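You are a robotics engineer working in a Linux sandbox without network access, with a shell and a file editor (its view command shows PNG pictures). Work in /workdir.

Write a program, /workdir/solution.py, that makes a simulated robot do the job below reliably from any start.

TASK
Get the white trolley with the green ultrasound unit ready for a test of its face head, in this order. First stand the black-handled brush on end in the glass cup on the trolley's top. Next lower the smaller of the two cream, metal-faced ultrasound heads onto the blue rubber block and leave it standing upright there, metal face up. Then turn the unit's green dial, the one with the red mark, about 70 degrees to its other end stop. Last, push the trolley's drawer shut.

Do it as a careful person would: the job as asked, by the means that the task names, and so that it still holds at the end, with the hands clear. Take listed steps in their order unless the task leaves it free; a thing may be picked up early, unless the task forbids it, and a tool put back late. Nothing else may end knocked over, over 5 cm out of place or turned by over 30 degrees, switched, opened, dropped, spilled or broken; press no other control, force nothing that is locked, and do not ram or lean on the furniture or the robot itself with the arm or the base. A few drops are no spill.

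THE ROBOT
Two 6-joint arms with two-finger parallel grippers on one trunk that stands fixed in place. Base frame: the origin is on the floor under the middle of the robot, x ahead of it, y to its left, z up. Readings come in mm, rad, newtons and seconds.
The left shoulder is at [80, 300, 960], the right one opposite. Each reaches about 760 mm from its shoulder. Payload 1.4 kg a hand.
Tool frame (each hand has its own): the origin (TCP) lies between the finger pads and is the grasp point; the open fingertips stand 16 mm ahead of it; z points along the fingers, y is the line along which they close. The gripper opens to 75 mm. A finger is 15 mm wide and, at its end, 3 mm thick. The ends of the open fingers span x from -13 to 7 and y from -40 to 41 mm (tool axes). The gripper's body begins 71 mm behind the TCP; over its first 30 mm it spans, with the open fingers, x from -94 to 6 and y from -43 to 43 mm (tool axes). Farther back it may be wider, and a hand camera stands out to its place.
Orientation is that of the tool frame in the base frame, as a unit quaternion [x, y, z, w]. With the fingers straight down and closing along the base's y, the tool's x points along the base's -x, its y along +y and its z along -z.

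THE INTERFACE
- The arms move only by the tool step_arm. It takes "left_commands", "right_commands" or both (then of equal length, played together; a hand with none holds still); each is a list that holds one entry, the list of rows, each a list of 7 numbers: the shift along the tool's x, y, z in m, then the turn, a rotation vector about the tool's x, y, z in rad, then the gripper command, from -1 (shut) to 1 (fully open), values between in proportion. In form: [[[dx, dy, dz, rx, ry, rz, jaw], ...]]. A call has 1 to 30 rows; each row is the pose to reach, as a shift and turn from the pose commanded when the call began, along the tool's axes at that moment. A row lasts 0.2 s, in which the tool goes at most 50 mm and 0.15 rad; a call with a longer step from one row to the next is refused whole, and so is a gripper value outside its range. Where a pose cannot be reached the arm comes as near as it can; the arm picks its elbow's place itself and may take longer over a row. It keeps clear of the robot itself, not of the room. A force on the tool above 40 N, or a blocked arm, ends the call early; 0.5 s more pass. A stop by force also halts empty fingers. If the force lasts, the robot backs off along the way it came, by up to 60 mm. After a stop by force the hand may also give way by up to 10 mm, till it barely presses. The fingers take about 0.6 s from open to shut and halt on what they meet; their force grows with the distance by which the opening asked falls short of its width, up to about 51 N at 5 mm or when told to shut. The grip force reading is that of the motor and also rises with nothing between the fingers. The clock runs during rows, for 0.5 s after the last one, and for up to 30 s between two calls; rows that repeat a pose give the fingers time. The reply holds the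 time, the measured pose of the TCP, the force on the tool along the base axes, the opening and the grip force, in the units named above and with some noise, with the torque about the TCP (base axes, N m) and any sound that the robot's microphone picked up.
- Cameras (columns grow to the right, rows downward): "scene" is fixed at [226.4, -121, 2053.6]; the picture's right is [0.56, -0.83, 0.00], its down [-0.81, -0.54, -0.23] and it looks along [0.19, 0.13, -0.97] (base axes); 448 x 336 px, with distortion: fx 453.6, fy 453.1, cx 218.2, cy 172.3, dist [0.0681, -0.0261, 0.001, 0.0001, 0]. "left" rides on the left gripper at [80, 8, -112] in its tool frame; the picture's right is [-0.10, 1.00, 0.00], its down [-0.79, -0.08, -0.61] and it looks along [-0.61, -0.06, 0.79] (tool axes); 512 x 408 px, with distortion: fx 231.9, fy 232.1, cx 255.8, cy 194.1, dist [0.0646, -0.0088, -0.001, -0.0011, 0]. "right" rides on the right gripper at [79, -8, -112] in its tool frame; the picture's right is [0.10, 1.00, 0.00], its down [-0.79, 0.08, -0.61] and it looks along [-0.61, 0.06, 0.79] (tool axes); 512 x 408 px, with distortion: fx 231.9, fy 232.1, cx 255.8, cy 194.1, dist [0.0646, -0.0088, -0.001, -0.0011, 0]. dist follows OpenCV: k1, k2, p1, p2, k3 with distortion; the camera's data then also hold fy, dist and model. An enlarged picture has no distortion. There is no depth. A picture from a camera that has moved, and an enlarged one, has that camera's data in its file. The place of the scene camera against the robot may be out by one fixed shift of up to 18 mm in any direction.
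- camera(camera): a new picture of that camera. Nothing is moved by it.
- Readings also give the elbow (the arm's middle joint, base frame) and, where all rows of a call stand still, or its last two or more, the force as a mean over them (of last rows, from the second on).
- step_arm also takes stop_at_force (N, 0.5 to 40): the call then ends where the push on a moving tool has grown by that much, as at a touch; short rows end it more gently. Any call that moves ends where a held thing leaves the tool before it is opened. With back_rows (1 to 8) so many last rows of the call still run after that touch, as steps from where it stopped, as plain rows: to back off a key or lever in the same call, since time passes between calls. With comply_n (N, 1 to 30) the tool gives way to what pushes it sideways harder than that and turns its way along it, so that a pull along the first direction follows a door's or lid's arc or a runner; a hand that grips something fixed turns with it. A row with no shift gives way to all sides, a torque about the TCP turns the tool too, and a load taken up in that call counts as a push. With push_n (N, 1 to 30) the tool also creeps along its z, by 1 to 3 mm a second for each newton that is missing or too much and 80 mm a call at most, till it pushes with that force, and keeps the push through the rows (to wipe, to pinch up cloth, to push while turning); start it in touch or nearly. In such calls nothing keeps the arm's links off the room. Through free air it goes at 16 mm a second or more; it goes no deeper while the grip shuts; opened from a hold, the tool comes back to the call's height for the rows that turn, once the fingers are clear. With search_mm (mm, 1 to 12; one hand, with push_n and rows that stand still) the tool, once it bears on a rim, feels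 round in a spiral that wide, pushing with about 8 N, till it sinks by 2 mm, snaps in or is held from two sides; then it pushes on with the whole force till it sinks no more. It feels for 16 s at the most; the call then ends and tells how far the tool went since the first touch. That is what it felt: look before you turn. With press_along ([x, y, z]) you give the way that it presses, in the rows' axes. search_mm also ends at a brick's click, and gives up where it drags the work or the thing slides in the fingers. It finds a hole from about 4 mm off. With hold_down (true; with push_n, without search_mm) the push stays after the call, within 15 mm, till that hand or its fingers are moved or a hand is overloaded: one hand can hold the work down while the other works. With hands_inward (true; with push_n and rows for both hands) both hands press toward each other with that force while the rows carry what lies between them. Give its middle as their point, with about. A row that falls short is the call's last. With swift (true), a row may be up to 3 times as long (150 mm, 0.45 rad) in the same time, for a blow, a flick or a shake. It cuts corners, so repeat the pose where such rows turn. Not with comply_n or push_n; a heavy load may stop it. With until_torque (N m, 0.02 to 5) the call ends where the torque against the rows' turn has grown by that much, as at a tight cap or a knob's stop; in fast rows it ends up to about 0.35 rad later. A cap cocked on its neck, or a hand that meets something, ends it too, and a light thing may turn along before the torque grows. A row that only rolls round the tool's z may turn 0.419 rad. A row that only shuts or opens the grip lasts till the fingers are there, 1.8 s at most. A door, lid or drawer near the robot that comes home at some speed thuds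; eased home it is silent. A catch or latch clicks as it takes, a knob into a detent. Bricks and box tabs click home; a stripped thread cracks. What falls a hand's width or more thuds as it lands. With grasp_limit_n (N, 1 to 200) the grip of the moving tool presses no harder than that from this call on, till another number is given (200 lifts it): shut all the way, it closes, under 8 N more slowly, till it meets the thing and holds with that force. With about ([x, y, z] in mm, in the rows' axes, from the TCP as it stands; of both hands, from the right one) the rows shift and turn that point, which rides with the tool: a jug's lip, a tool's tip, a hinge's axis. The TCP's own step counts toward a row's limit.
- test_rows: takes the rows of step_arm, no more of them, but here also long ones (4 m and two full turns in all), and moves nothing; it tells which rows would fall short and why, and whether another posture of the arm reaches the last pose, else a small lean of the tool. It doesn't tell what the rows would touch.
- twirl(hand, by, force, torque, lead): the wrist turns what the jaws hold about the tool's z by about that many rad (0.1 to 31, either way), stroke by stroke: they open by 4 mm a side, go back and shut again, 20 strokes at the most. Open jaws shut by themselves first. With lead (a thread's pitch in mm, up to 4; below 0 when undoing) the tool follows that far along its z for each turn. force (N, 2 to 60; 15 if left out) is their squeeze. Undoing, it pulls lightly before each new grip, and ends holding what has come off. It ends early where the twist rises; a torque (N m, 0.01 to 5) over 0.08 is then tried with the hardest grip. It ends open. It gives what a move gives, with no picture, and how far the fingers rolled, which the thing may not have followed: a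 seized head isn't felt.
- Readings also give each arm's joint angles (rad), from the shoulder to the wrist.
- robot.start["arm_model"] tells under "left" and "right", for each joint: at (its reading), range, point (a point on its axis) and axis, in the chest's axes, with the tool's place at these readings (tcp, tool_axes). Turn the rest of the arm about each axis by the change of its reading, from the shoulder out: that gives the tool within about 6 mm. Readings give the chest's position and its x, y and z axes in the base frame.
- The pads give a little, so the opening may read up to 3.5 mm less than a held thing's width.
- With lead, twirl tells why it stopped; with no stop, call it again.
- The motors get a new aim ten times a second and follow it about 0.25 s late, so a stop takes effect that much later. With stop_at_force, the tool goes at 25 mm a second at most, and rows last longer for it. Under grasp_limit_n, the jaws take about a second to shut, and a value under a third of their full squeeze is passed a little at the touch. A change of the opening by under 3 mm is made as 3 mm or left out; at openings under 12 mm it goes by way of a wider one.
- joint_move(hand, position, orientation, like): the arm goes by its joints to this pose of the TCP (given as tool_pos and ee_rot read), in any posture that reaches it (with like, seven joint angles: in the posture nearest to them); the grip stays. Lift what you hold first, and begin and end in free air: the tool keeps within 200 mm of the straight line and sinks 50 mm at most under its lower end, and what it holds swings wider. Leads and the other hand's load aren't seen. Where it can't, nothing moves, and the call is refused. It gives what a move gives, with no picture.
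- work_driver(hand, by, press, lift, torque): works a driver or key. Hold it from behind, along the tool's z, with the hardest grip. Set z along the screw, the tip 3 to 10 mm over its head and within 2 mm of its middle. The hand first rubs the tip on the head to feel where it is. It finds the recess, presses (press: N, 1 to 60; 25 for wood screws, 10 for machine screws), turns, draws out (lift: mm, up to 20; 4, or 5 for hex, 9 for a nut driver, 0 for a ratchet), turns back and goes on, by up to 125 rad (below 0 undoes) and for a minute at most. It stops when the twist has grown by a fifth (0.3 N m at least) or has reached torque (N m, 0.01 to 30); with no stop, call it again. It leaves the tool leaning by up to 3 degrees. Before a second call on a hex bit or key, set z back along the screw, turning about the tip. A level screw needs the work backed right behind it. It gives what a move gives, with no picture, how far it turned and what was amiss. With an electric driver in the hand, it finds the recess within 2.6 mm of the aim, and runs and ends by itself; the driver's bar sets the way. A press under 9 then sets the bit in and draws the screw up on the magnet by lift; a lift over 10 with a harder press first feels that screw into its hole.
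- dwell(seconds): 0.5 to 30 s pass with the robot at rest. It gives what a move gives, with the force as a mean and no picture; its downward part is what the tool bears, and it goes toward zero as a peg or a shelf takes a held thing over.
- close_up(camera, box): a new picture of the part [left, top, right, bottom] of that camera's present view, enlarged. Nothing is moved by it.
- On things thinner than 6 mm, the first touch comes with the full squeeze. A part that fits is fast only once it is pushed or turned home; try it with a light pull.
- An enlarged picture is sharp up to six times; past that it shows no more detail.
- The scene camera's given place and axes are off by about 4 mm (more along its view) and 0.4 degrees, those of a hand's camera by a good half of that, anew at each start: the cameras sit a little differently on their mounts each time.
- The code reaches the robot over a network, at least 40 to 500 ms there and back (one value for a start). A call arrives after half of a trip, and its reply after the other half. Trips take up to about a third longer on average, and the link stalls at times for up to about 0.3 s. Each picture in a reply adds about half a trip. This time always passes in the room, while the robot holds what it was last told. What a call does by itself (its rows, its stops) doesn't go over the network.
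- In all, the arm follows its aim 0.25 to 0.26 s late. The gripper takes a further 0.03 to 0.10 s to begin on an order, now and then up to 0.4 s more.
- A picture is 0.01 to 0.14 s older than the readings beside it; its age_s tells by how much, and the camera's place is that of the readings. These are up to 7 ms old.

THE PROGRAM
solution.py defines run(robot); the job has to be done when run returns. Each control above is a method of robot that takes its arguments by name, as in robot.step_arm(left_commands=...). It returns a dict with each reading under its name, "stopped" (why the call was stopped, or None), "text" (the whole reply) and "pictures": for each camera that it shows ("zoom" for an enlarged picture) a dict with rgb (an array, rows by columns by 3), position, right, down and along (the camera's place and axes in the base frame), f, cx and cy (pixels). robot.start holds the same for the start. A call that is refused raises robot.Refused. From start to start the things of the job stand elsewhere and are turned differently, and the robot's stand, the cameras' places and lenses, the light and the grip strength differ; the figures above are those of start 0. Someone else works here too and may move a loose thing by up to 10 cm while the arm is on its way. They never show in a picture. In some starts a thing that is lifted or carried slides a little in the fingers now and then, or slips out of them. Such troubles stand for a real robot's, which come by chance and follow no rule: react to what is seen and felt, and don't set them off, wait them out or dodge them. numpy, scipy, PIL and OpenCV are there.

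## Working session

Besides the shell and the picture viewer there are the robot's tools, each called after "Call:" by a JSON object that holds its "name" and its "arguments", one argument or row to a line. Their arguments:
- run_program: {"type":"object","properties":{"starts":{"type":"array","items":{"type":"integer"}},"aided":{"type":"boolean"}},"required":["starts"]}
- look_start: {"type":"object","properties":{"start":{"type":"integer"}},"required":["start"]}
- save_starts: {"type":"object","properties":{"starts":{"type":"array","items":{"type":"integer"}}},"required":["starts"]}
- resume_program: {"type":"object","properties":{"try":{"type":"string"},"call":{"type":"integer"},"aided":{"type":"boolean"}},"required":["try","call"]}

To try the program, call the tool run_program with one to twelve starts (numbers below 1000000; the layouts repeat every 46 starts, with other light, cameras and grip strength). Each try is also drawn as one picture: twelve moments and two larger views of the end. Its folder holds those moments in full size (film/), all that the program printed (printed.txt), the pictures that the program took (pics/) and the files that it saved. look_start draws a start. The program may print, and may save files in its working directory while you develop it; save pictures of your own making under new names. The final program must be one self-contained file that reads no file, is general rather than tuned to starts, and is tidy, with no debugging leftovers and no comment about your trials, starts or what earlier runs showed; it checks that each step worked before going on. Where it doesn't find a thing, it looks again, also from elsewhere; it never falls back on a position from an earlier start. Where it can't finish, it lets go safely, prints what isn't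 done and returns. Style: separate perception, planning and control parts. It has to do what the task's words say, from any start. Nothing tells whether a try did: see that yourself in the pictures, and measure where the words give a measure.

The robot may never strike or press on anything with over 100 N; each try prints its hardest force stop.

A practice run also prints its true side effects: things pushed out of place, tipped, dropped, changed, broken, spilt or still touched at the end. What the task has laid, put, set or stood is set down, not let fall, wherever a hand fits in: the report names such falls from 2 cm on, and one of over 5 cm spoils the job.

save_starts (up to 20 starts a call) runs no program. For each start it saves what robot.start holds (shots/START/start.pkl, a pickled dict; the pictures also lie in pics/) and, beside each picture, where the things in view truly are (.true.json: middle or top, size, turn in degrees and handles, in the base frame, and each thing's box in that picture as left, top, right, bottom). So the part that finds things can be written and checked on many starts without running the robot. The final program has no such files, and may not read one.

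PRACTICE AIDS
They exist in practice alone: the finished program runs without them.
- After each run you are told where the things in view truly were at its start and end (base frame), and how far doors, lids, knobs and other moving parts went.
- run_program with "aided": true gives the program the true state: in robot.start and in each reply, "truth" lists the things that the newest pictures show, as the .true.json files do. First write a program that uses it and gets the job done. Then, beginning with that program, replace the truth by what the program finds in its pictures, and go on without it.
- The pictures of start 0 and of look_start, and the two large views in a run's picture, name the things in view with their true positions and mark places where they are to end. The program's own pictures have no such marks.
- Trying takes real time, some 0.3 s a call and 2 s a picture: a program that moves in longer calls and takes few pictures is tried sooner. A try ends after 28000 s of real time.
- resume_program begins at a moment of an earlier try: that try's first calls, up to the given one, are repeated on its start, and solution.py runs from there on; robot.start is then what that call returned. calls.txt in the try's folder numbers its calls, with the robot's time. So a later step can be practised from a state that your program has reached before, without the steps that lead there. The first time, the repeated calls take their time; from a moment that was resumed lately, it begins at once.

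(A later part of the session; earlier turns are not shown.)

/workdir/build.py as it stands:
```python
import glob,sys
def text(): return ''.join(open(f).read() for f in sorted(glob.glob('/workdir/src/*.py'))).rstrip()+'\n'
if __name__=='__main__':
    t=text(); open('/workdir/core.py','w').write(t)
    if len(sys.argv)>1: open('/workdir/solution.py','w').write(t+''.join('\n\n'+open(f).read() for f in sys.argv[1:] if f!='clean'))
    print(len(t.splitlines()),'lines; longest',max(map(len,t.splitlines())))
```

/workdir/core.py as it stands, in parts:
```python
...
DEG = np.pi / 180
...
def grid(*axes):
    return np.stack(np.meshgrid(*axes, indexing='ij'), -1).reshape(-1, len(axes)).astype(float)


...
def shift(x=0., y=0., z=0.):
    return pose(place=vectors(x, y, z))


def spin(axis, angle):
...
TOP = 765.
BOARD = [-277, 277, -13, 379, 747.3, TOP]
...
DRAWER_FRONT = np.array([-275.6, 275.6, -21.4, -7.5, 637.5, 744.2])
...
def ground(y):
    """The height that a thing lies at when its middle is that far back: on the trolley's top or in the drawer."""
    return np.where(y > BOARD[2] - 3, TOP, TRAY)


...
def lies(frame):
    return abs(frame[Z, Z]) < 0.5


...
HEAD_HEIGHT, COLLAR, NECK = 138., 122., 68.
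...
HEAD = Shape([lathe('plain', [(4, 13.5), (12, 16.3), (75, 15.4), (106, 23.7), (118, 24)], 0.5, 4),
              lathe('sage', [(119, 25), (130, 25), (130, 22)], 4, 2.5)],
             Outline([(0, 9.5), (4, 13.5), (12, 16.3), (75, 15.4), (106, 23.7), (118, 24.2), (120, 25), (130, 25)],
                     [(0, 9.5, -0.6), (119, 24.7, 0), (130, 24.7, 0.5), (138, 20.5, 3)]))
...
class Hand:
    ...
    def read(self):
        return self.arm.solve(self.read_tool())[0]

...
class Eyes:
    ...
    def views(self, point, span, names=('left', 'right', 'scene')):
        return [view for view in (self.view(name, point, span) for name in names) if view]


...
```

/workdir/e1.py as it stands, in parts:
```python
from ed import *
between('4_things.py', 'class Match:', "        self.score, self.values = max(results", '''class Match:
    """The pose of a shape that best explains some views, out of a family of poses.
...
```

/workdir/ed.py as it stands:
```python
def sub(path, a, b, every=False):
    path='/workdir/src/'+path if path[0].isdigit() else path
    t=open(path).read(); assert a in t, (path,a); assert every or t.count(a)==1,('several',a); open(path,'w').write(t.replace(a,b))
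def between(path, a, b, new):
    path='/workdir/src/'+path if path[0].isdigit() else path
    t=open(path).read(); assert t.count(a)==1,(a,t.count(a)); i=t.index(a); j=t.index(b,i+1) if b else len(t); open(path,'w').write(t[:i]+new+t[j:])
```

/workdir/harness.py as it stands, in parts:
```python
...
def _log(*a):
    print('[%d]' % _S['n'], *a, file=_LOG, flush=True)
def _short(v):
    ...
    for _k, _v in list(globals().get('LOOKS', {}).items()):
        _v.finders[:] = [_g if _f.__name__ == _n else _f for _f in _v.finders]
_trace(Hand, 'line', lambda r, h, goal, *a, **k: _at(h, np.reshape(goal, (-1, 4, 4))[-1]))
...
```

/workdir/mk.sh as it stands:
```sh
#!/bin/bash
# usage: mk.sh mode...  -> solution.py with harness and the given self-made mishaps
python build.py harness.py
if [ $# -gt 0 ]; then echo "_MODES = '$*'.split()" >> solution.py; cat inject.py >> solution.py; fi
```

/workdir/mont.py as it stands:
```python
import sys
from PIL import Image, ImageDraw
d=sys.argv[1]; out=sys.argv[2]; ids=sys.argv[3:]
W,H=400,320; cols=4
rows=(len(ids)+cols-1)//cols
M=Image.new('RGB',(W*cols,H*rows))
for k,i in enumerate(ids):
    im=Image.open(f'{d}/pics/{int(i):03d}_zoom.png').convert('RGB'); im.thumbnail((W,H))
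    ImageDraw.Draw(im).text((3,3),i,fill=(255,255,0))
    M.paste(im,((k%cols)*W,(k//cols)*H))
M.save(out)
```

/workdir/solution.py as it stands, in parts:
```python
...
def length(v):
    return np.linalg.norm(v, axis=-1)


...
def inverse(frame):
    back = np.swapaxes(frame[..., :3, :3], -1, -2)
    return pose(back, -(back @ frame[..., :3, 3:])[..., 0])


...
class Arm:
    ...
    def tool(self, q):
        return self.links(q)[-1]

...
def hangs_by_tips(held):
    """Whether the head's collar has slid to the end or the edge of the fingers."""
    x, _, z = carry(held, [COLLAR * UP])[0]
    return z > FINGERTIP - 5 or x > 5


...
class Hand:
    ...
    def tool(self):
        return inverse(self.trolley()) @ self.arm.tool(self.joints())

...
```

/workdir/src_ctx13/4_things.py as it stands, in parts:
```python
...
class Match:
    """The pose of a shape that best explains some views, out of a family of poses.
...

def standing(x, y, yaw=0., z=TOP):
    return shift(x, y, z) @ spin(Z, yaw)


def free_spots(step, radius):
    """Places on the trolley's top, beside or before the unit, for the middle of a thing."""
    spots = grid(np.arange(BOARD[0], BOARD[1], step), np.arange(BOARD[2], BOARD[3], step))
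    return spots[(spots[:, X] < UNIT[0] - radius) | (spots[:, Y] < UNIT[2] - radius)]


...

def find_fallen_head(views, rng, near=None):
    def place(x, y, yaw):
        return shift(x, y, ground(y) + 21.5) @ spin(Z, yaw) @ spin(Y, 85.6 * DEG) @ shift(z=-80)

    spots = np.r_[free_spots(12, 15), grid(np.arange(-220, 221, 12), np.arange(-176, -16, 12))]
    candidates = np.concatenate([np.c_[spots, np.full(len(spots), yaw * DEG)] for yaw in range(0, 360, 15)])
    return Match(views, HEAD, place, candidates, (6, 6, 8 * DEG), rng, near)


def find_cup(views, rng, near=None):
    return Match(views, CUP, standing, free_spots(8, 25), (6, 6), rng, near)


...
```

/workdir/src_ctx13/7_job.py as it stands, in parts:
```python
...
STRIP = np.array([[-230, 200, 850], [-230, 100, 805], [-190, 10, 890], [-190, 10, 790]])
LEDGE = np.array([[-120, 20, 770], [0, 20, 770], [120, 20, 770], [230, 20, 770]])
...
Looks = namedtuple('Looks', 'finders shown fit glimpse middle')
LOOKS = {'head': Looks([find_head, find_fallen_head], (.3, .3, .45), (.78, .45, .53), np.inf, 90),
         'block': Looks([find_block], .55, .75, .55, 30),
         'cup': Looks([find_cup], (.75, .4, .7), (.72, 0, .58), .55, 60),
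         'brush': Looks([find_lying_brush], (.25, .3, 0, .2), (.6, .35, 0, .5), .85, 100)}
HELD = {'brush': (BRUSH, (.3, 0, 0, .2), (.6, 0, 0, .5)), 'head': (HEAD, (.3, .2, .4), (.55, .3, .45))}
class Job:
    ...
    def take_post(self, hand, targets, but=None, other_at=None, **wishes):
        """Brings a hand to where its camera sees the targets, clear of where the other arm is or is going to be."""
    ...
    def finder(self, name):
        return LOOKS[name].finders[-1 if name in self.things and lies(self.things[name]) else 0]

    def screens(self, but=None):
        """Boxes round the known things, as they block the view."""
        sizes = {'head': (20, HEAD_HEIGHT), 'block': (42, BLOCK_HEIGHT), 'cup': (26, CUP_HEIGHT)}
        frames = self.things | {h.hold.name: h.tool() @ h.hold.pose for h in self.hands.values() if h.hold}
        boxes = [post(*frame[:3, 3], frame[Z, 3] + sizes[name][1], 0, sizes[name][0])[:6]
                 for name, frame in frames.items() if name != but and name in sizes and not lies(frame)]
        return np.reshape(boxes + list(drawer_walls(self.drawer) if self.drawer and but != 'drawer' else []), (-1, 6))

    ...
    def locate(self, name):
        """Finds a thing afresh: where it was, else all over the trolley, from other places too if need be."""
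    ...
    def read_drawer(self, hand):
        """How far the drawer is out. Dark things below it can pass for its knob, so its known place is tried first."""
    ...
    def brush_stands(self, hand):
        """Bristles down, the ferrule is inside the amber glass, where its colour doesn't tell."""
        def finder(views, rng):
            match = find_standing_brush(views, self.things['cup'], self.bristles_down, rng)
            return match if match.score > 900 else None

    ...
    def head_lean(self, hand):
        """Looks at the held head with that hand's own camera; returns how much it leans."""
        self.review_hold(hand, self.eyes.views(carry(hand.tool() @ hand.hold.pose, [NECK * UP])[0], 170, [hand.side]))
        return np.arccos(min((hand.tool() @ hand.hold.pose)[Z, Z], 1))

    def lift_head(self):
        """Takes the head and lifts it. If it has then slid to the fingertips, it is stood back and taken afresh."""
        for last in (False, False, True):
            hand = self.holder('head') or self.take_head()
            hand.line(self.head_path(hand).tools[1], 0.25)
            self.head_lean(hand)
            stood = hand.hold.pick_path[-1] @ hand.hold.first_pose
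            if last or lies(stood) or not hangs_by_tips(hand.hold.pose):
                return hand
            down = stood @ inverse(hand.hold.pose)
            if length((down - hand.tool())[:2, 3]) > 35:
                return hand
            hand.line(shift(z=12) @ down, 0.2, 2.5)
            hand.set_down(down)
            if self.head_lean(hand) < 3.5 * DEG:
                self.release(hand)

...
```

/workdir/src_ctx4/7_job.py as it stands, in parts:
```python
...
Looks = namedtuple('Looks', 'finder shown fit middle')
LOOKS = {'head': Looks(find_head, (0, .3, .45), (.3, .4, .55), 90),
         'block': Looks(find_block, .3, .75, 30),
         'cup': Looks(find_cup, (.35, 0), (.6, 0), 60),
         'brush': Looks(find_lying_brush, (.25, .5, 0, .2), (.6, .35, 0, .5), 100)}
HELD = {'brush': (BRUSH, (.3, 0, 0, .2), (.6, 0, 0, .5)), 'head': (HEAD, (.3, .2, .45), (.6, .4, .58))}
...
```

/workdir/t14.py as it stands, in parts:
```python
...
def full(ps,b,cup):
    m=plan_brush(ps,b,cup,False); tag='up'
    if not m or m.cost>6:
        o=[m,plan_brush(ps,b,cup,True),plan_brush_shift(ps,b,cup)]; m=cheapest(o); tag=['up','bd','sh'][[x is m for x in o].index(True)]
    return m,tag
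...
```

```bash
cd /workdir && rm -rf src_v3 && cp -r src src_v3 && sed -n 200,230p src/2_models.py; sed -n 1,22p src/1_geometry.py; grep -n "finders\|finder(" src/*.py
```

```text
BLOCK_TOP = grid(*[np.arange(-40, 41, 4)] * 2, [BLOCK_HEIGHT])
BLOCK_SIDE = grid([42], np.arange(-36, 37, 4), np.arange(14, 33, 4))
BLOCK = Shape([sheet('blue', BLOCK_TOP[length(BLOCK_TOP[:, :2]) < 52], UP, 16)] + [
    sheet('blue', carry(spin(Z, a), BLOCK_SIDE), (np.cos(a), np.sin(a), 0), 16) for a in np.arange(4) * np.pi / 2])
DRAWER_KNOB = Shape([lathe('black', [(-7, 14.5), (-2, 14), (0, 10), (0, 0)], 1, 2),
                     sheet('pale', grid(np.r_[-60:-33:4, 36:61:4], np.arange(-20, 21, 4), [-17]), UP, 4),
                     sheet('pale', grid(np.arange(-60, 61, 4), [36], (-28, -24, -20)), (0, 1, 0), 6)])
BALLS = {'brush': np.array(chain((0, 0, 5), (0, 0, 169), 12, 6)),
         'head': np.array(chain((0, 0, 15), (0, 0, 85), 4, 18) + [(0, 0, 105, 23), (0, 0, 121, 25)])}
NO_BALLS = np.zeros((0, 4))


"""Gets the ultrasound trolley ready: brush into the cup, face head onto the block, dial turned, drawer shut.

Lengths are in mm, angles in rad. All work is done in the trolley's frame: x runs along its front from left to
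right, y from its front to its back, z up from the floor. Parts: geometry, models, perception, planning, control, job.
"""
import copy
from collections import namedtuple

import cv2
import numpy as np
from scipy.linalg import block_diag
from scipy.sparse.csgraph import dijkstra
from scipy.spatial.transform import Rotation

# ======================================================================================================================
# Geometry
# ======================================================================================================================

X, Y, Z = 0, 1, 2
UP, FRONT = np.array([0., 0., 1.]), np.array([0., -1., 0.])
DEG = np.pi / 180

src/7_job.py:8:Looks = namedtuple('Looks', 'finders shown fit glimpse middle')
src/7_job.py:84:    def finder(self, name):
src/7_job.py:85:        return LOOKS[name].finders[-1 if name in self.things and lies(self.things[name]) else 0]
src/7_job.py:100:        finders = looks.finders if lost else [self.finder(name)]
src/7_job.py:101:        match = max((finder(views, self.rng) for finder in finders), key=lambda found: found.score)
src/7_job.py:110:        match = self.finder(name)(views, self.rng, self.things[name]) if views else None
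src/7_job.py:147:            match = finder(views, self.rng) if views else None
src/7_job.py:366:        def finder(views, rng):
src/7_job.py:465:        def finder(views, rng):
```

```bash
cd /workdir && python - <<'EOF'
from ed import *
between('4_things.py', 'def find_fallen_head(', 'def find_cup(', '''def find_fallen_head(views, rng, near, drawer):
    """The head on its side: flat on the trolley's top or in the drawer, or across from the top to the drawer's front."""
    def flat(x, y, yaw):
        return shift(x, y, ground(y) + 21.5) @ spin(Z, yaw) @ spin(Y, 85.6 * DEG) @ shift(z=-80)

    def supports(y, yaw):
        return np.array([80 + (edge - y) / np.sin(yaw) for edge in (BOARD[2], front - 7)])

    def across(x, y, yaw):
        on_top, on_front = rests = supports(y, yaw)
        high, low = np.interp(rests, (75, 106), (16, 24))
        slope = (TOP + high - DRAWER_FRONT[5] - low) / (on_top - on_front)
        z = TOP + high + slope * (80 - on_top)
        return shift(x, y, z) @ spin(Z, yaw) @ spin(Y, np.pi / 2 - np.arctan(slope)) @ shift(z=-80)

    front = DRAWER_FRONT[3] - drawer
    xs, ys = np.arange(-232, 233, 12), np.arange(-20, front + 10, -12)
    spots = np.r_[free_spots(12, 15), grid(xs, ys)]
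    flats = np.concatenate([np.c_[spots, np.full(len(spots), yaw * DEG)] for yaw in range(0, 360, 15)])
    spans = grid(xs, ys, np.r_[45:136:15, 225:316:15] * DEG)
    spans = spans[(np.abs(supports(*spans.T[1:]) - HEAD_HEIGHT / 2) < HEAD_HEIGHT / 2 + 8).all(0)]
    return best_match(Match(views, HEAD, place, candidates, (6, 6, 8 * DEG), rng, near)
                      for place, candidates in ((flat, flats), (across, spans)) if len(candidates))


''')
sub('4_things.py', '''def standing(x, y, yaw=0., z=TOP):''', '''def best_match(matches):
    return max(matches, key=lambda match: match.score)


def standing(x, y, yaw=0., z=TOP):''')
sub('7_job.py', "'finders shown fit glimpse middle'", "'finder shown fit glimpse middle'")
sub('7_job.py', "Looks([find_head, find_fallen_head],", "Looks(find_head,")
sub('7_job.py', "Looks([find_block],", "Looks(find_block,")
sub('7_job.py', "Looks([find_cup],", "Looks(find_cup,")
sub('7_job.py', "Looks([find_lying_brush],", "Looks(find_lying_brush,")
between('7_job.py', '    def finder(self, name):', '    def screens(', '''    def match(self, name, views, near=None, lost=False):
        """The best match for a thing. The head is sought as it was last seen or, if lost, both standing and lying."""
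        fallen = name == 'head' and name in self.things and lies(self.things[name])
        matches = [LOOKS[name].finder(views, self.rng, near)] if lost or not fallen else []
        if fallen or lost and name == 'head':
            matches.append(find_fallen_head(views, self.rng, near, self.drawer))
        return best_match(matches)

''')
sub('7_job.py', '''        finders = looks.finders if lost else [self.finder(name)]
        match = max((finder(views, self.rng) for finder in finders), key=lambda found: found.score)
''', '''        match = self.match(name, views, lost=lost)
''')
sub('7_job.py', "self.finder(name)(views, self.rng, self.things[name]) if views", "self.match(name, views, self.things[name]) if views")
s=open('harness.py').read()
s=s.replace("_v.finders[:] = [_g if _f.__name__ == _n else _f for _f in _v.finders]","if _v.finder.__name__ == _n: LOOKS[_k] = _v._replace(finder=_g)")
s+='''
_bm = best_match
def best_match(ms):
    ms = list(ms)
    if len(ms) > 1: _log('   options', [_short(m) for m in ms])
    return _bm(ms)
'''
open('harness.py','w').write(s)
open('inject.py','a').write('''if 'fallen' in _MODES:
    def _survey(job):
        for hand in job.hands.values():
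            for targets in [np.r_[STRIP[2:], LEDGE], STRIP, LEDGE] * 2:
                if job.eyes.aligned[hand.side] < 3 and job.take_post(hand, targets, distance=(220, 520)):
                    job.eyes.views(targets.mean(0), 1000, [hand.side])
        job.locate('block'); job.locate('cup'); job.read_drawer(job.hands['right'])
        job.brush_stands(job.hands['left']); job.handled |= {'brush', 'head'}
    Job.survey = _survey
    Job.stand_brush = Job.turn_dial = Job.shut_drawer = Job.last_look = lambda j: None
''')
EOF
sed -n '/^def between/,$p' ed.py; ./mk.sh fallen; python -c "import core"; grep -n -A12 "def match" src/7_job.py | head -30; grep -c "def find_cup" src/4_things.py
```

```text
def between(path, a, b, new):
    path='/workdir/src/'+path if path[0].isdigit() else path
    t=open(path).read(); assert t.count(a)==1,(a,t.count(a)); i=t.index(a); j=t.index(b,i+1) if b else len(t); open(path,'w').write(t[:i]+new+t[j:])
2276 lines; longest 121
84:    def match(self, name, views, near=None, lost=False):
85-        """The best match for a thing. The head is sought as it was last seen or, if lost, both standing and lying."""
86-        fallen = name == 'head' and name in self.things and lies(self.things[name])
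87-        matches = [LOOKS[name].finder(views, self.rng, near)] if lost or not fallen else []
88-        if fallen or lost and name == 'head':
89-            matches.append(find_fallen_head(views, self.rng, near, self.drawer))
90-        return best_match(matches)
91-
92-    def screens(self, but=None):
93-        """Boxes round the known things, as they block the view."""
94-        sizes = {'head': (20, HEAD_HEIGHT), 'block': (42, BLOCK_HEIGHT), 'cup': (26, CUP_HEIGHT)}
95-        frames = self.things | {h.hold.name: h.tool() @ h.hold.pose for h in self.hands.values() if h.hold}
96-        boxes = [post(*frame[:3, 3], frame[Z, 3] + sizes[name][1], 0, sizes[name][0])[:6]
1
```

Call:
{"name": "resume_program", "arguments": {
  "try": "064_start2052",
  "call": 67,
  "aided": true
}}

```text
start 2052: the program ran to its end; ended at 321 s after 77 calls; force stops 0; side effects: none; picture: runs/065_start2052/film.png
truly, at the start (base frame, mm): mask brush middle [617.0, -157.0, 770.0], turned -45.0 degrees; stick cup middle [548.0, 180.0, 810.0], turned -135.0 degrees; face ultrasound head middle [517.0, -53.0, 834.0], turned -118.0 degrees; test block middle [481.0, 99.0, 783.0], turned -135.0 degrees; ultrasound unit head dial middle [731.0, -217.0, 853.0], turned to 0.0 degrees (shut 0.0, open 70.0); white trolley drawer middle [576.0, -131.0, 671.0], slid to 100.0 (shut 0.0, open 270.0); lip wands box middle [619.0, 244.0, 796.0], turned -45.0 degrees; gel pad sachet middle [560.0, -124.0, 651.0], turned -46.0 degrees; gel pad sachet middle [627.0, -191.0, 651.0], turned -42.0 degrees; eye shield middle [450.0, -18.0, 654.0], turned -41.0 degrees; eye shield middle [497.0, 32.0, 654.0], turned -49.0 degrees; gel pad sachet middle [695.0, -259.0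, 651.0], turned -42.0 degrees; ultrasound unit cord middle [758.0, 255.0, 763.0]; body ultrasound head middle [668.0, 124.0, 1106.0], turned -135.0 degrees; gel pad sachet middle [657.0, -29.0, 651.0], turned -46.0 degrees; ultrasound unit middle [742.0, -28.0, 979.0], turned -45.0 degrees
truly, at the end (base frame, mm): mask brush middle [563.0, 191.0, 851.0], turned 41.0 degrees; stick cup middle [548.0, 181.0, 810.0], turned -135.0 degrees; face ultrasound head middle [475.0, 95.0, 870.0], turned -15.0 degrees; test block middle [481.0, 99.0, 783.0], turned -135.0 degrees; ultrasound unit head dial middle [731.0, -217.0, 853.0], turned to 0.0 degrees (shut 0.0, open 70.0); white trolley drawer middle [576.0, -132.0, 671.0], slid to 100.2 (shut 0.0, open 270.0)
truly, parts that move: ultrasound unit head dial turns from 0 (shut) to 70 (open) degrees: 0 at the start, 0 to 0 on the way, 0 at the end; white trolley drawer slides from 0 (shut) to 270 (open) mm: 100 at the start, 100 to 100.2 on the way, 100.2 at the end; ultrasound unit power button slides from 0 (shut) to 2 (open) mm: -0 at the start, -0 to -0 on the way, -0 at the end; ultrasound unit start button slides from 0 (shut) to 2 (open) mm: -0 at the start, -0 to -0 on the way, -0 at the end
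The job is done.
calls 74 pics 39 303s
```

```bash
cd /workdir; grep -v "align\|plan_view\|settle\|   pic" runs/065_start2052/log.txt | cut -c1-230 | head -70
```

```text
[0]       TRUE mask brush ((-238, 219, 851), 86, 70)
[0]       TRUE stick cup ((-241, 201, 810), -90, 0)
[0]       TRUE face ultrasound head ((-105, -72, 775), 26, 97)
[0]       TRUE test block ((-231, 96, 783), -90, 0)
[0]       TRUE ultrasound unit head dial 0.0
[0]       TRUE white trolley drawer 100.2
[0]       TRUE ultrasound unit power button -0.0
[0]       TRUE ultrasound unit start button -0.0
[4] travel right at [ -12.2 -410.4 1041.6] miss [ 1.3 -0.6 -0.6] [-0.2 -0.3 -0.2] w74.5 F[ 0.9  0.5 -3.1] dq [ 0.1 -0.  -0.2 -0.4  0.3 -0.1] 7.2s
[6] travel left at [-201.1  -43.1 1035.6] miss [-0.4  0.5  0.6] [-0.3 -0.2  0.2] w74.9 F[-3.3  6.6 -3.5] dq [-0.1 -0.2 -0.2  0.1 -0.2  0.2] 9.7s
[8] travel left at [-371.3  -21.   968.9] miss [-1.   0.7  0.9] [0.1 0.  0.1] w74.9 F[ 1.9 -2.6  2. ] dq [ 0.1  0.3 -0.1 -0.3  0.1 -0.1] 7.3s
[10] travel left at [-213.   -26.3 1051.7] miss [-0.4  0.3 -0.5] [0.1 0.2 0. ] w74.9 F[-0.5  0.1  0. ] dq [ 0.   0.1  0.1  0.2 -0.1 -0.1] 4.3s
[12] travel left at [-610.4  168.8 1039.4] miss [-1.9 -2.1 -2.8] [-0.6  0.7  0.3] w74.9 F[1.3 0.3 0.6] dq [-0.1 -0.1  0.6  0.2  0.5 -0.3] 6.1s
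[13] travel right at [ -80.9 -149.8 1095.3] miss [-1.7  1.6 -1.3] [0.2 0.3 0.2] w74.5 F[-3.4 -1.2 -3.7] dq [ 0.2 -0.1 -0.4  0.4  0.4  0.1] 3.5s
[15] travel right at [-266.   -83.4 1010.1] miss [ 0.4 -0.7 -0.5] [-0.3 -0.   0.2] w74.5 F[2.1 2.1 1.6] dq [-0.1 -0.  -0.1 -0.2 -0.2 -0.2] 4.1s
[17] travel right at [ 42.  -79.7 880.7] miss [ 0.6 -0.5  1.8] [-0.   0.1 -0. ] w74.5 F[-4.   0.6  0.9] dq [ 0.1 -0.1  0.3 -0.5  0.1  0.1] 7.1s
[21] find_block Match(v[-228.89, 90.8, -0.01] z765 s[99] f[98] e941) 
[24] find_cup Match(v[-236.47, 198.94] z765 s[52 36 37] f[79 98 70] e1700) 
[25] travel right at [-199.8    1.7 1023. ] miss [-1.3 -0.4  0.2] [0.4 0.  0.2] w74.5 F[-3.4 -3.1 -1.1] dq [ 0.1 -0.8 -1.5 -1.  -0.2 -0.1] 7.4s
[28] find_cup Match(v[-239.78, 201.1] z765 s[ 99  99 102] f[77 99 67] e3777) 
[30] find_drawer Match(v[102.8] z708 s[99 99] f[42 99] e55) 
[31] travel right at [  83.5 -295.2  836.6] miss [ 1.  -0.6  0.2] [ 0.  -0.3 -0.3] w74.5 F[0.3 0.8 1.5] dq [ 0.1 -0.3  0.3  0.6 -0.  -0.2] 7.3s
[34] find_drawer Match(v[102.84] z708 s[99 99] f[89 99] e674) 
[37] find_standing_brush Match(v[-8.99, -38.08, -5.82, 12.22] z774 s[78 99 99 63] f[51 89 88 70] e982) 2.6s
[40] find_head Match(v[-211.21, 268.1] z765 s[ 96  99 122] f[20 82 53] e412) 
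[40]    options ['Match(v[-180.22, 337.73, 4.55] z780 s[ 99  99 134] f[47 23 66] e635)', 'Match(v[-108.86, -77.96, 4.65] z783 s[ 99  99 129] f[98 61 68] e3367)']
[40] find_fallen_head Match(v[-108.86, -77.96, 4.65] z783 s[ 99  99 129] f[98 61 68] e3367) 7.7s
[40]    options ['Match(v[-211.21, 268.1] z765 s[ 96  99 122] f[20 82 53] e412)', 'Match(v[-108.86, -77.96, 4.65] z783 s[ 99  99 129] f[98 61 68] e3367)']
[40] plan_head Move(c2.2 right Plan(c0.6 clr17 p[-109.1  -72.3  776.9] z[ 18.3  65.7 -73.1]) Plan(c1.6 clr8 p[-287.8   64.2  917.9] z[ 74.7  33.7 -57.4])) 3.8s
[41] grip (52.0,) right at [  82.2 -295.7  834.9]  w51.5 F[0.9 1.1 1.8] 18.3s
[42] travel right at [-114.8  -89.7  860. ] miss [-1.2 -1.  -2.4] [-0.3  0.2 -0.1] w51.5 F[ 4.3  1.5 -1.3] dq [ 0.1 -0.2  0.2  0.1  0.1  0.2] 5.3s
[43]    options ['Match(v[-115.46, -22.54, 5.82] z665 s[90 48 79] f[52 93 47] e1051)', 'Match(v[-104.8, -80.51, 4.67] z782 s[99 72 68] f[99 98 72] e3260)']
[43] find_fallen_head Match(v[-104.8, -80.51, 4.67] z782 s[99 72 68] f[99 98 72] e3260) 
[45] line right at [-106.7  -82.1  818. ] miss [0.4 0.7 0.2] [-0.  -0.1  0.4] w51.5 F[-5.9 -2.6  0.9] 6.0s
[46]    options ['Match(v[-47.36, -54.11, 5.73] z665 s[34  0 30] f[90  0 53] e483)', 'Match(v[-104.68, -80.56, 4.66] z782 s[99 99 93] f[99 80 68] e3841)']
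[46] find_fallen_head Match(v[-104.68, -80.56, 4.66] z782 s[99 99 93] f[99 80 68] e3841) 
[47] line right at [-103.8  -75.2  776.9] miss [ 1.2 -0.4  0.3] [-0.2  0.2  0.1] w51.5 F[-1.9 -1.1  3.5] 4.1s
[48] grip (0, 35) right at [-103.5  -73.1  778.8]  w30.8 F[-0.4 -1.8  1.3] 4.5s
[49]       TRUE face ultrasound head ((-110, -89, 859), 27, 97)
[49] line right at [-108.1  -89.7  863.7] miss [1.2 1.7 1.6] [ 0.5 -0.1  0.3] w30.8 F[ 0.   0.3 -5. ] 6.3s
[50]       TRUE face ultrasound head ((-223, 29, 963), 17, 61)
[51]       TRUE face ultrasound head ((-233, 95, 912), 29, 1)
[51] travel right at [-232.5   92.1  909.9] miss [-0.7  2.6  8. ] [ 1.2  0.4 -0. ] w30.8 F[-2.2 -3.5  0.2] dq [ 0.  -0.4  0.9 -0.2 -0.1 -0.1] 27.6s
[52]       TRUE face ultrasound head ((-232, 95, 906), 29, 0)
[52] line right at [-231.8   90.7  904. ] miss [-0.   1.2  2.1] [ 0.6 -0.1 -0.1] w30.8 F[ 1.5  3.7 -0.7] 3.4s
[53] find_held Match(v[0.27, -0.48, -5.07, 0.01] z835 s[82 80 65] f[24 72 60] e1682) 
[53] review_hold n1 est [-230.4   93.6  899.2] err [ 1.6 -1.4 -6.8] 
[54]       TRUE face ultrasound head ((-232, 95, 910), 29, 0)
[54] line right at [-233.1   93.1  907.7] miss [0.2 1.1 3.7] [ 0.3 -0.   0.1] w30.8 F[-2.5 -6.3 -0.3] 4.8s
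[55]       TRUE face ultrasound head ((-231, 92, 900), 29, 1)
[56]       TRUE face ultrasound head ((-231, 92, 905), 29, 0)
[56] line right at [-231.8   89.5  903.7] miss [ 0.   0.  -0.4] [ 0.1 -0.1 -0. ] w30.8 F[ 2.6  5.3 -3.3] 4.4s
[58] travel left at [-399.7  209.4  949.1] miss [-0.7 -1.1 -3.1] [-0.4  0.5  0. ] w74.9 F[-3.8 -3.   1.2] dq [-0.   0.   0.5  0.5 -0.3  0.6] 18.2s
[61] find_held Match(v[-1.36, -0.1, -2.47, -0.03] z833 s[ 84  99 111] f[73 78 63] e4460) 
[61] review_hold n2 est [-230.2   90.4  901.5] err [ 0.8 -1.6 -3.5] 
[61] find_block Match(v[-233.02, 96.73, 0.03] z765 s[68] f[94] e2067) 
[61] review_head off 7.2 lean 1.6 5.4s
[62]       TRUE face ultrasound head ((-231, 92, 882), 29, 1)
[62] line right at [-232.7   90.8  879.9] miss [-0.9  1.3  9.6] [1.  0.2 0. ] w30.8 F[ 0.  -0.1 -0.4] 8.9s
[63]       TRUE face ultrasound head ((-231, 90, 870), 30, 1)
[63] line right at [-232.7   87.4  868.4] miss [-0.9 -2.1 -1.9] [-1.1  0.8  0.3] w30.8 F[-3.8 -7.3 -0.3] 3.6s
[65] find_held Match(v[0.09, -0.01, -0.5, 0.01] z798 s[ 83  99 112] f[69 84 61] e4405) 
[65] review_hold n2 est [-231.    88.3  866.5] err [-0.  -1.7 -3.5] 
[65] find_block Match(v[-233.71, 95.64, 0.06] z765 s[46] f[94] e1515) 
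[65] review_head off 10.3 lean 2.5 3.9s
[66]       TRUE face ultrasound head ((-232, 87, 870), 30, 1)
[66] grip (52.0,) right at [-233.6   89.7  868.5]  w51.9 F[-0.1  2.2  0.4] 6.3s
[67]       TRUE face ultrasound head ((-232, 89, 870), 30, 0)
[70] find_head Match(v[-232.42, 87.9] z801 s[ 99  99 134] f[87 84 56] e3850) 
[70] PRINT The job is done.
```

```bash
cd /workdir && python mont.py runs/064_start2052 /tmp/m1.png 175 191 221 226 228 239 250 251 256 264 277 282 290 295 296 297
```

```text
(no output)
```

View /tmp/m1.png

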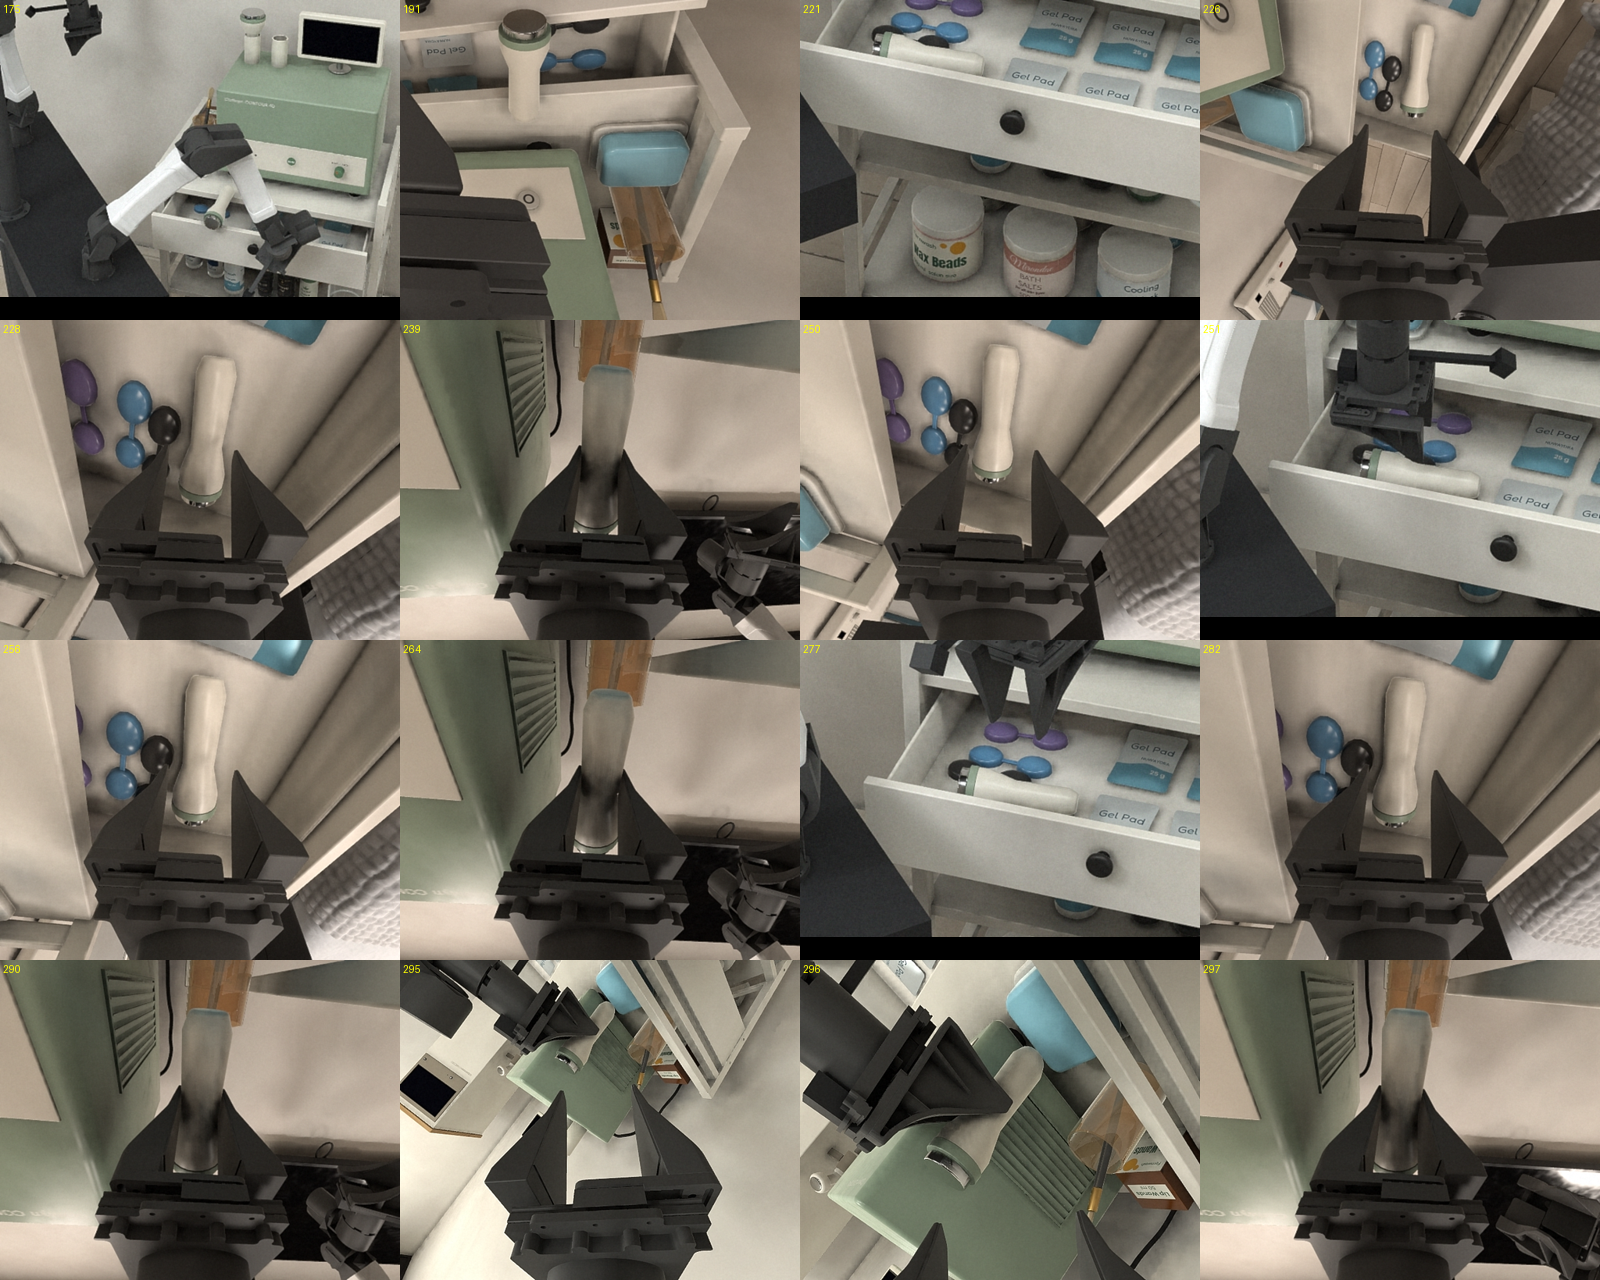

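```bash
cd /workdir && python - <<'EOF'
from ed import *
sub('7_job.py', '''            self.head_lean(hand)
            stood = hand.hold.pick_path[-1] @ hand.hold.first_pose
            if last or lies(stood) or not hangs_by_tips(hand.hold.pose):
                return hand
            down = stood @ inverse(hand.hold.pose)
            if length((down - hand.tool())[:2, 3]) > 35:
                return hand
''', '''            stood = hand.hold.pick_path[-1] @ hand.hold.first_pose
            if lies(stood):
                return hand
            self.head_lean(hand)
            down = stood @ inverse(hand.hold.pose)
            if last or not hangs_by_tips(hand.hold.pose) or length((down - hand.tool())[:2, 3]) > 35:
                return hand
''')
sub('4_things.py', '''"""The head on its side: flat on the trolley's top or in the drawer, or across from the top to the drawer's front."""''',
 '''"""The head on its side: flat on the trolley's top or in the drawer, or across from that top to the drawer's rim."""''')
EOF
python build.py clean && cp solution.py good_v4.py && python -m pyflakes solution.py 2>&1 | head; python - <<'EOF'
import numpy as np, solution as s
for d in (0., 10., 100., 155., 185.):
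    front = s.DRAWER_FRONT[3]-d
    xs, ys = np.arange(-232,233,12), np.arange(-20, front+10, -12)
    sp = s.grid(xs, ys, np.r_[45:136:15,225:316:15]*s.DEG)
    su = np.array([80+(e-sp.T[1])/np.sin(sp.T[2]) for e in (s.BOARD[2], front-7)])
    print(d, s.grid(xs,ys).shape, sp.shape, (np.abs(su-69)<77).all(0).sum())
EOF
```

```text
2276 lines; longest 120
python3.13: No module named pyflakes
0.0 (0, 2) (0, 3) 0
10.0 (0, 2) (0, 3) 0
100.0 (273, 2) (3822, 3) 1482
155.0 (468, 2) (6552, 3) 0
185.0 (546, 2) (7644, 3) 0
```

```bash
cd /workdir && ./mk.sh topple
```

```text
2276 lines; longest 120
```

Call:
{"name": "run_program", "arguments": {
  "starts": [2049,2055,2048],
  "aided": true
}}

```text
start 2049: the program ran to its end; ended at 404 s after 172 calls; force stops 1, the hardest at 40 N; side effects: none; picture: runs/066_start2049/film.png
truly, at the start (base frame, mm): mask brush middle [499.0, -32.0, 770.0], turned -41.0 degrees; stick cup middle [477.0, 251.0, 810.0], turned -135.0 degrees; face ultrasound head middle [378.0, 81.0, 834.0], turned -135.0 degrees; test block middle [410.0, 170.0, 783.0], turned -135.0 degrees; ultrasound unit head dial middle [660.0, -146.0, 853.0], turned to 0.0 degrees (shut 0.0, open 70.0); white trolley drawer middle [505.0, -61.0, 671.0], slid to 100.0 (shut 0.0, open 270.0); lip wands box middle [548.0, 315.0, 796.0], turned -45.0 degrees; ultrasound unit power button middle [479.0, 48.0, 857.0], slid to -0.0 (shut 0.0, open 2.0); eye shield middle [426.0, 103.0, 654.0], turned -49.0 degrees; ultrasound unit start button middle [578.0, -51.0, 857.0], slid to -0.0 (shut 0.0, open 2.0); ultrasound unit cord middle [687.0, 326.0, 763.0]; body ultrasound head middle [598.0, 194.0, 1106.0], turned -135.0 degrees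; gel pad sachet middle [556.0, -120.0, 651.0], turned -42.0 degrees; eye shield middle [379.0, 53.0, 654.0], turned -41.0 degrees; gel pad sachet middle [624.0, -188.0, 651.0], turned -42.0 degrees; gel pad sachet middle [489.0, -53.0, 651.0], turned -46.0 degrees
truly, at the end (base frame, mm): mask brush middle [497.0, 253.0, 850.0], turned -7.0 degrees; stick cup middle [477.0, 251.0, 810.0], turned -135.0 degrees; face ultrasound head middle [411.0, 171.0, 870.0], turned -147.0 degrees; test block middle [410.0, 170.0, 783.0], turned -135.0 degrees; ultrasound unit head dial middle [660.0, -146.0, 853.0], turned to 70.0 degrees (shut 0.0, open 70.0); white trolley drawer middle [576.0, 10.0, 671.0], slid to 0.0 (shut 0.0, open 270.0); lip wands box middle [548.0, 315.0, 796.0], turned -45.0 degrees; body ultrasound head middle [598.0, 195.0, 1106.0], turned -135.0 degrees
truly, parts that move: ultrasound unit head dial turns from 0 (shut) to 70 (open) degrees: 0 at the start, 0 to 70 on the way, 70 at the end; white trolley drawer slides from 0 (shut) to 270 (open) mm: 100 at the start, 0 to 100 on the way, 0 at the end; ultrasound unit power button slides from 0 (shut) to 2 (open) mm: -0 at the start, -0 to -0 on the way, -0 at the end; ultrasound unit start button slides from 0 (shut) to 2 (open) mm: -0 at the start, -0 to -0 on the way, -0 at the end
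Setback: the brush is not where it was
Setback: the left arm was stopped: stopped in row 16 (left hand): the force on the tool passed its limit at 40 N (the readings are from after the stop); the commanded pose is now the measured one
The job is done.
calls 172 pics 80 717s

start 2055: the program ran to its end; ended at 416 s after 178 calls; force stops 0; side effects: none; picture: runs/066_start2055/film.png
truly, at the start (base frame, mm): mask brush middle [680.0, -213.0, 770.0], turned 146.0 degrees; stick cup middle [555.0, 190.0, 810.0], turned 40.0 degrees; face ultrasound head middle [449.0, 11.0, 834.0], turned -135.0 degrees; test block middle [481.0, 99.0, 783.0], turned -135.0 degrees; ultrasound unit head dial middle [731.0, -217.0, 853.0], turned to 0.0 degrees (shut 0.0, open 70.0); white trolley drawer middle [576.0, -131.0, 671.0], slid to 100.0 (shut 0.0, open 270.0); lip wands box middle [619.0, 244.0, 796.0], turned -45.0 degrees; ultrasound unit start button middle [649.0, -122.0, 857.0], slid to -0.0 (shut 0.0, open 2.0); ultrasound unit power button middle [550.0, -23.0, 857.0], slid to -0.0 (shut 0.0, open 2.0); gel pad sachet middle [560.0, -124.0, 651.0], turned -46.0 degrees; gel pad sachet middle [627.0, -191.0, 651.0], turned -42.0 degrees; eye shield middle [497.0, 32.0, 654.0], turned -49.0 degrees; eye shield middle [450.0, -18.0, 654.0], turned -41.0 degrees; gel pad sachet middle [695.0, -259.0, 651.0], turned -42.0 degrees; ultrasound unit cord middle [758.0, 255.0, 763.0]; body ultrasound head middle [668.0, 124.0, 1106.0], turned -135.0 degrees
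truly, at the end (base frame, mm): mask brush middle [560.0, 210.0, 853.0], turned 79.0 degrees; stick cup middle [555.0, 190.0, 810.0], turned 40.0 degrees; face ultrasound head middle [478.0, 100.0, 870.0], turned -139.0 degrees; test block middle [481.0, 99.0, 783.0], turned -135.0 degrees; ultrasound unit head dial middle [731.0, -217.0, 853.0], turned to 70.0 degrees (shut 0.0, open 70.0); white trolley drawer middle [646.0, -61.0, 671.0], slid to -0.0 (shut 0.0, open 270.0)
truly, parts that move: ultrasound unit head dial turns from 0 (shut) to 70 (open) degrees: 0 at the start, 0 to 70 on the way, 70 at the end; white trolley drawer slides from 0 (shut) to 270 (open) mm: 100 at the start, -0 to 100 on the way, -0 at the end; ultrasound unit start button slides from 0 (shut) to 2 (open) mm: -0 at the start, -0 to -0 on the way, -0 at the end; ultrasound unit power button slides from 0 (shut) to 2 (open) mm: -0 at the start, -0 to -0 on the way, -0 at the end
Setback: the right arm was stopped: stopped in row 8 (right hand): the held thing left the tool; the commanded pose is now the measured one
Setback: the left arm cannot go straight there
The job is done.
calls 178 pics 78 724s

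start 2048: the program ran to its end; ended at 326 s after 138 calls; force stops 1, the hardest at 40 N; side effects: none; picture: runs/066_start2048/film.png
truly, at the start (base frame, mm): mask brush middle [640.0, 275.0, 770.0], turned 6.0 degrees; stick cup middle [425.0, 459.0, 810.0], turned 180.0 degrees; face ultrasound head middle [460.0, 275.0, 834.0], turned -90.0 degrees; test block middle [420.0, 360.0, 783.0], turned -90.0 degrees; ultrasound unit head dial middle [820.0, 314.0, 853.0], turned to 0.0 degrees (shut 0.0, open 70.0); white trolley drawer middle [650.0, 264.0, 671.0], slid to 100.0 (shut 0.0, open 270.0); ultrasound unit power button middle [555.0, 323.0, 857.0], slid to -0.0 (shut 0.0, open 2.0); eye shield middle [479.0, 324.0, 654.0], turned -4.0 degrees; eye shield middle [481.0, 256.0, 654.0], turned 4.0 degrees; lip wands box middle [415.0, 560.0, 796.0], turned 0.0 degrees; ultrasound unit start button middle [695.0, 323.0, 857.0], slid to -0.0 (shut 0.0, open 2.0); body ultrasound head middle [535.0, 510.0, 1106.0], turned -90.0 degrees; gel pad sachet middle [634.0, 259.0, 651.0], turned -1.0 degrees; gel pad sachet middle [635.0, 394.0, 651.0], turned -1.0 degrees; ultrasound unit middle [695.0, 455.0, 979.0], turned 0.0 degrees; skin prep bottle middle [405.0, 375.0, 481.0], turned -42.0 degrees
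truly, at the end (base frame, mm): mask brush middle [414.0, 473.0, 848.0], turned -59.0 degrees; stick cup middle [425.0, 459.0, 810.0], turned 180.0 degrees; face ultrasound head middle [423.0, 362.0, 870.0], turned -103.0 degrees; test block middle [420.0, 360.0, 783.0], turned -90.0 degrees; ultrasound unit head dial middle [820.0, 314.0, 853.0], turned to 69.3 degrees (shut 0.0, open 70.0); white trolley drawer middle [650.0, 364.0, 671.0], slid to 0.0 (shut 0.0, open 270.0); body ultrasound head middle [535.0, 510.0, 1106.0], turned -90.0 degrees; lip wands box middle [415.0, 560.0, 796.0], turned 0.0 degrees; ultrasound unit power button middle [555.0, 323.0, 857.0], slid to -0.0 (shut 0.0, open 2.0)
truly, parts that move: ultrasound unit head dial turns from 0 (shut) to 70 (open) degrees: 0 at the start, 0 to 70 on the way, 69.3 at the end; white trolley drawer slides from 0 (shut) to 270 (open) mm: 100 at the start, 0 to 100 on the way, 0 at the end; ultrasound unit power button slides from 0 (shut) to 2 (open) mm: -0 at the start, -0 to -0 on the way, -0 at the end; ultrasound unit start button slides from 0 (shut) to 2 (open) mm: -0 at the start, -0 to -0 on the way, -0 at the end
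Setback: the left arm was stopped: stopped in row 18 (left hand): the force on the tool passed its limit at 40 N (the readings are from after the stop); the commanded pose is now the measured one
The job is done.
calls 138 pics 62 619s
```

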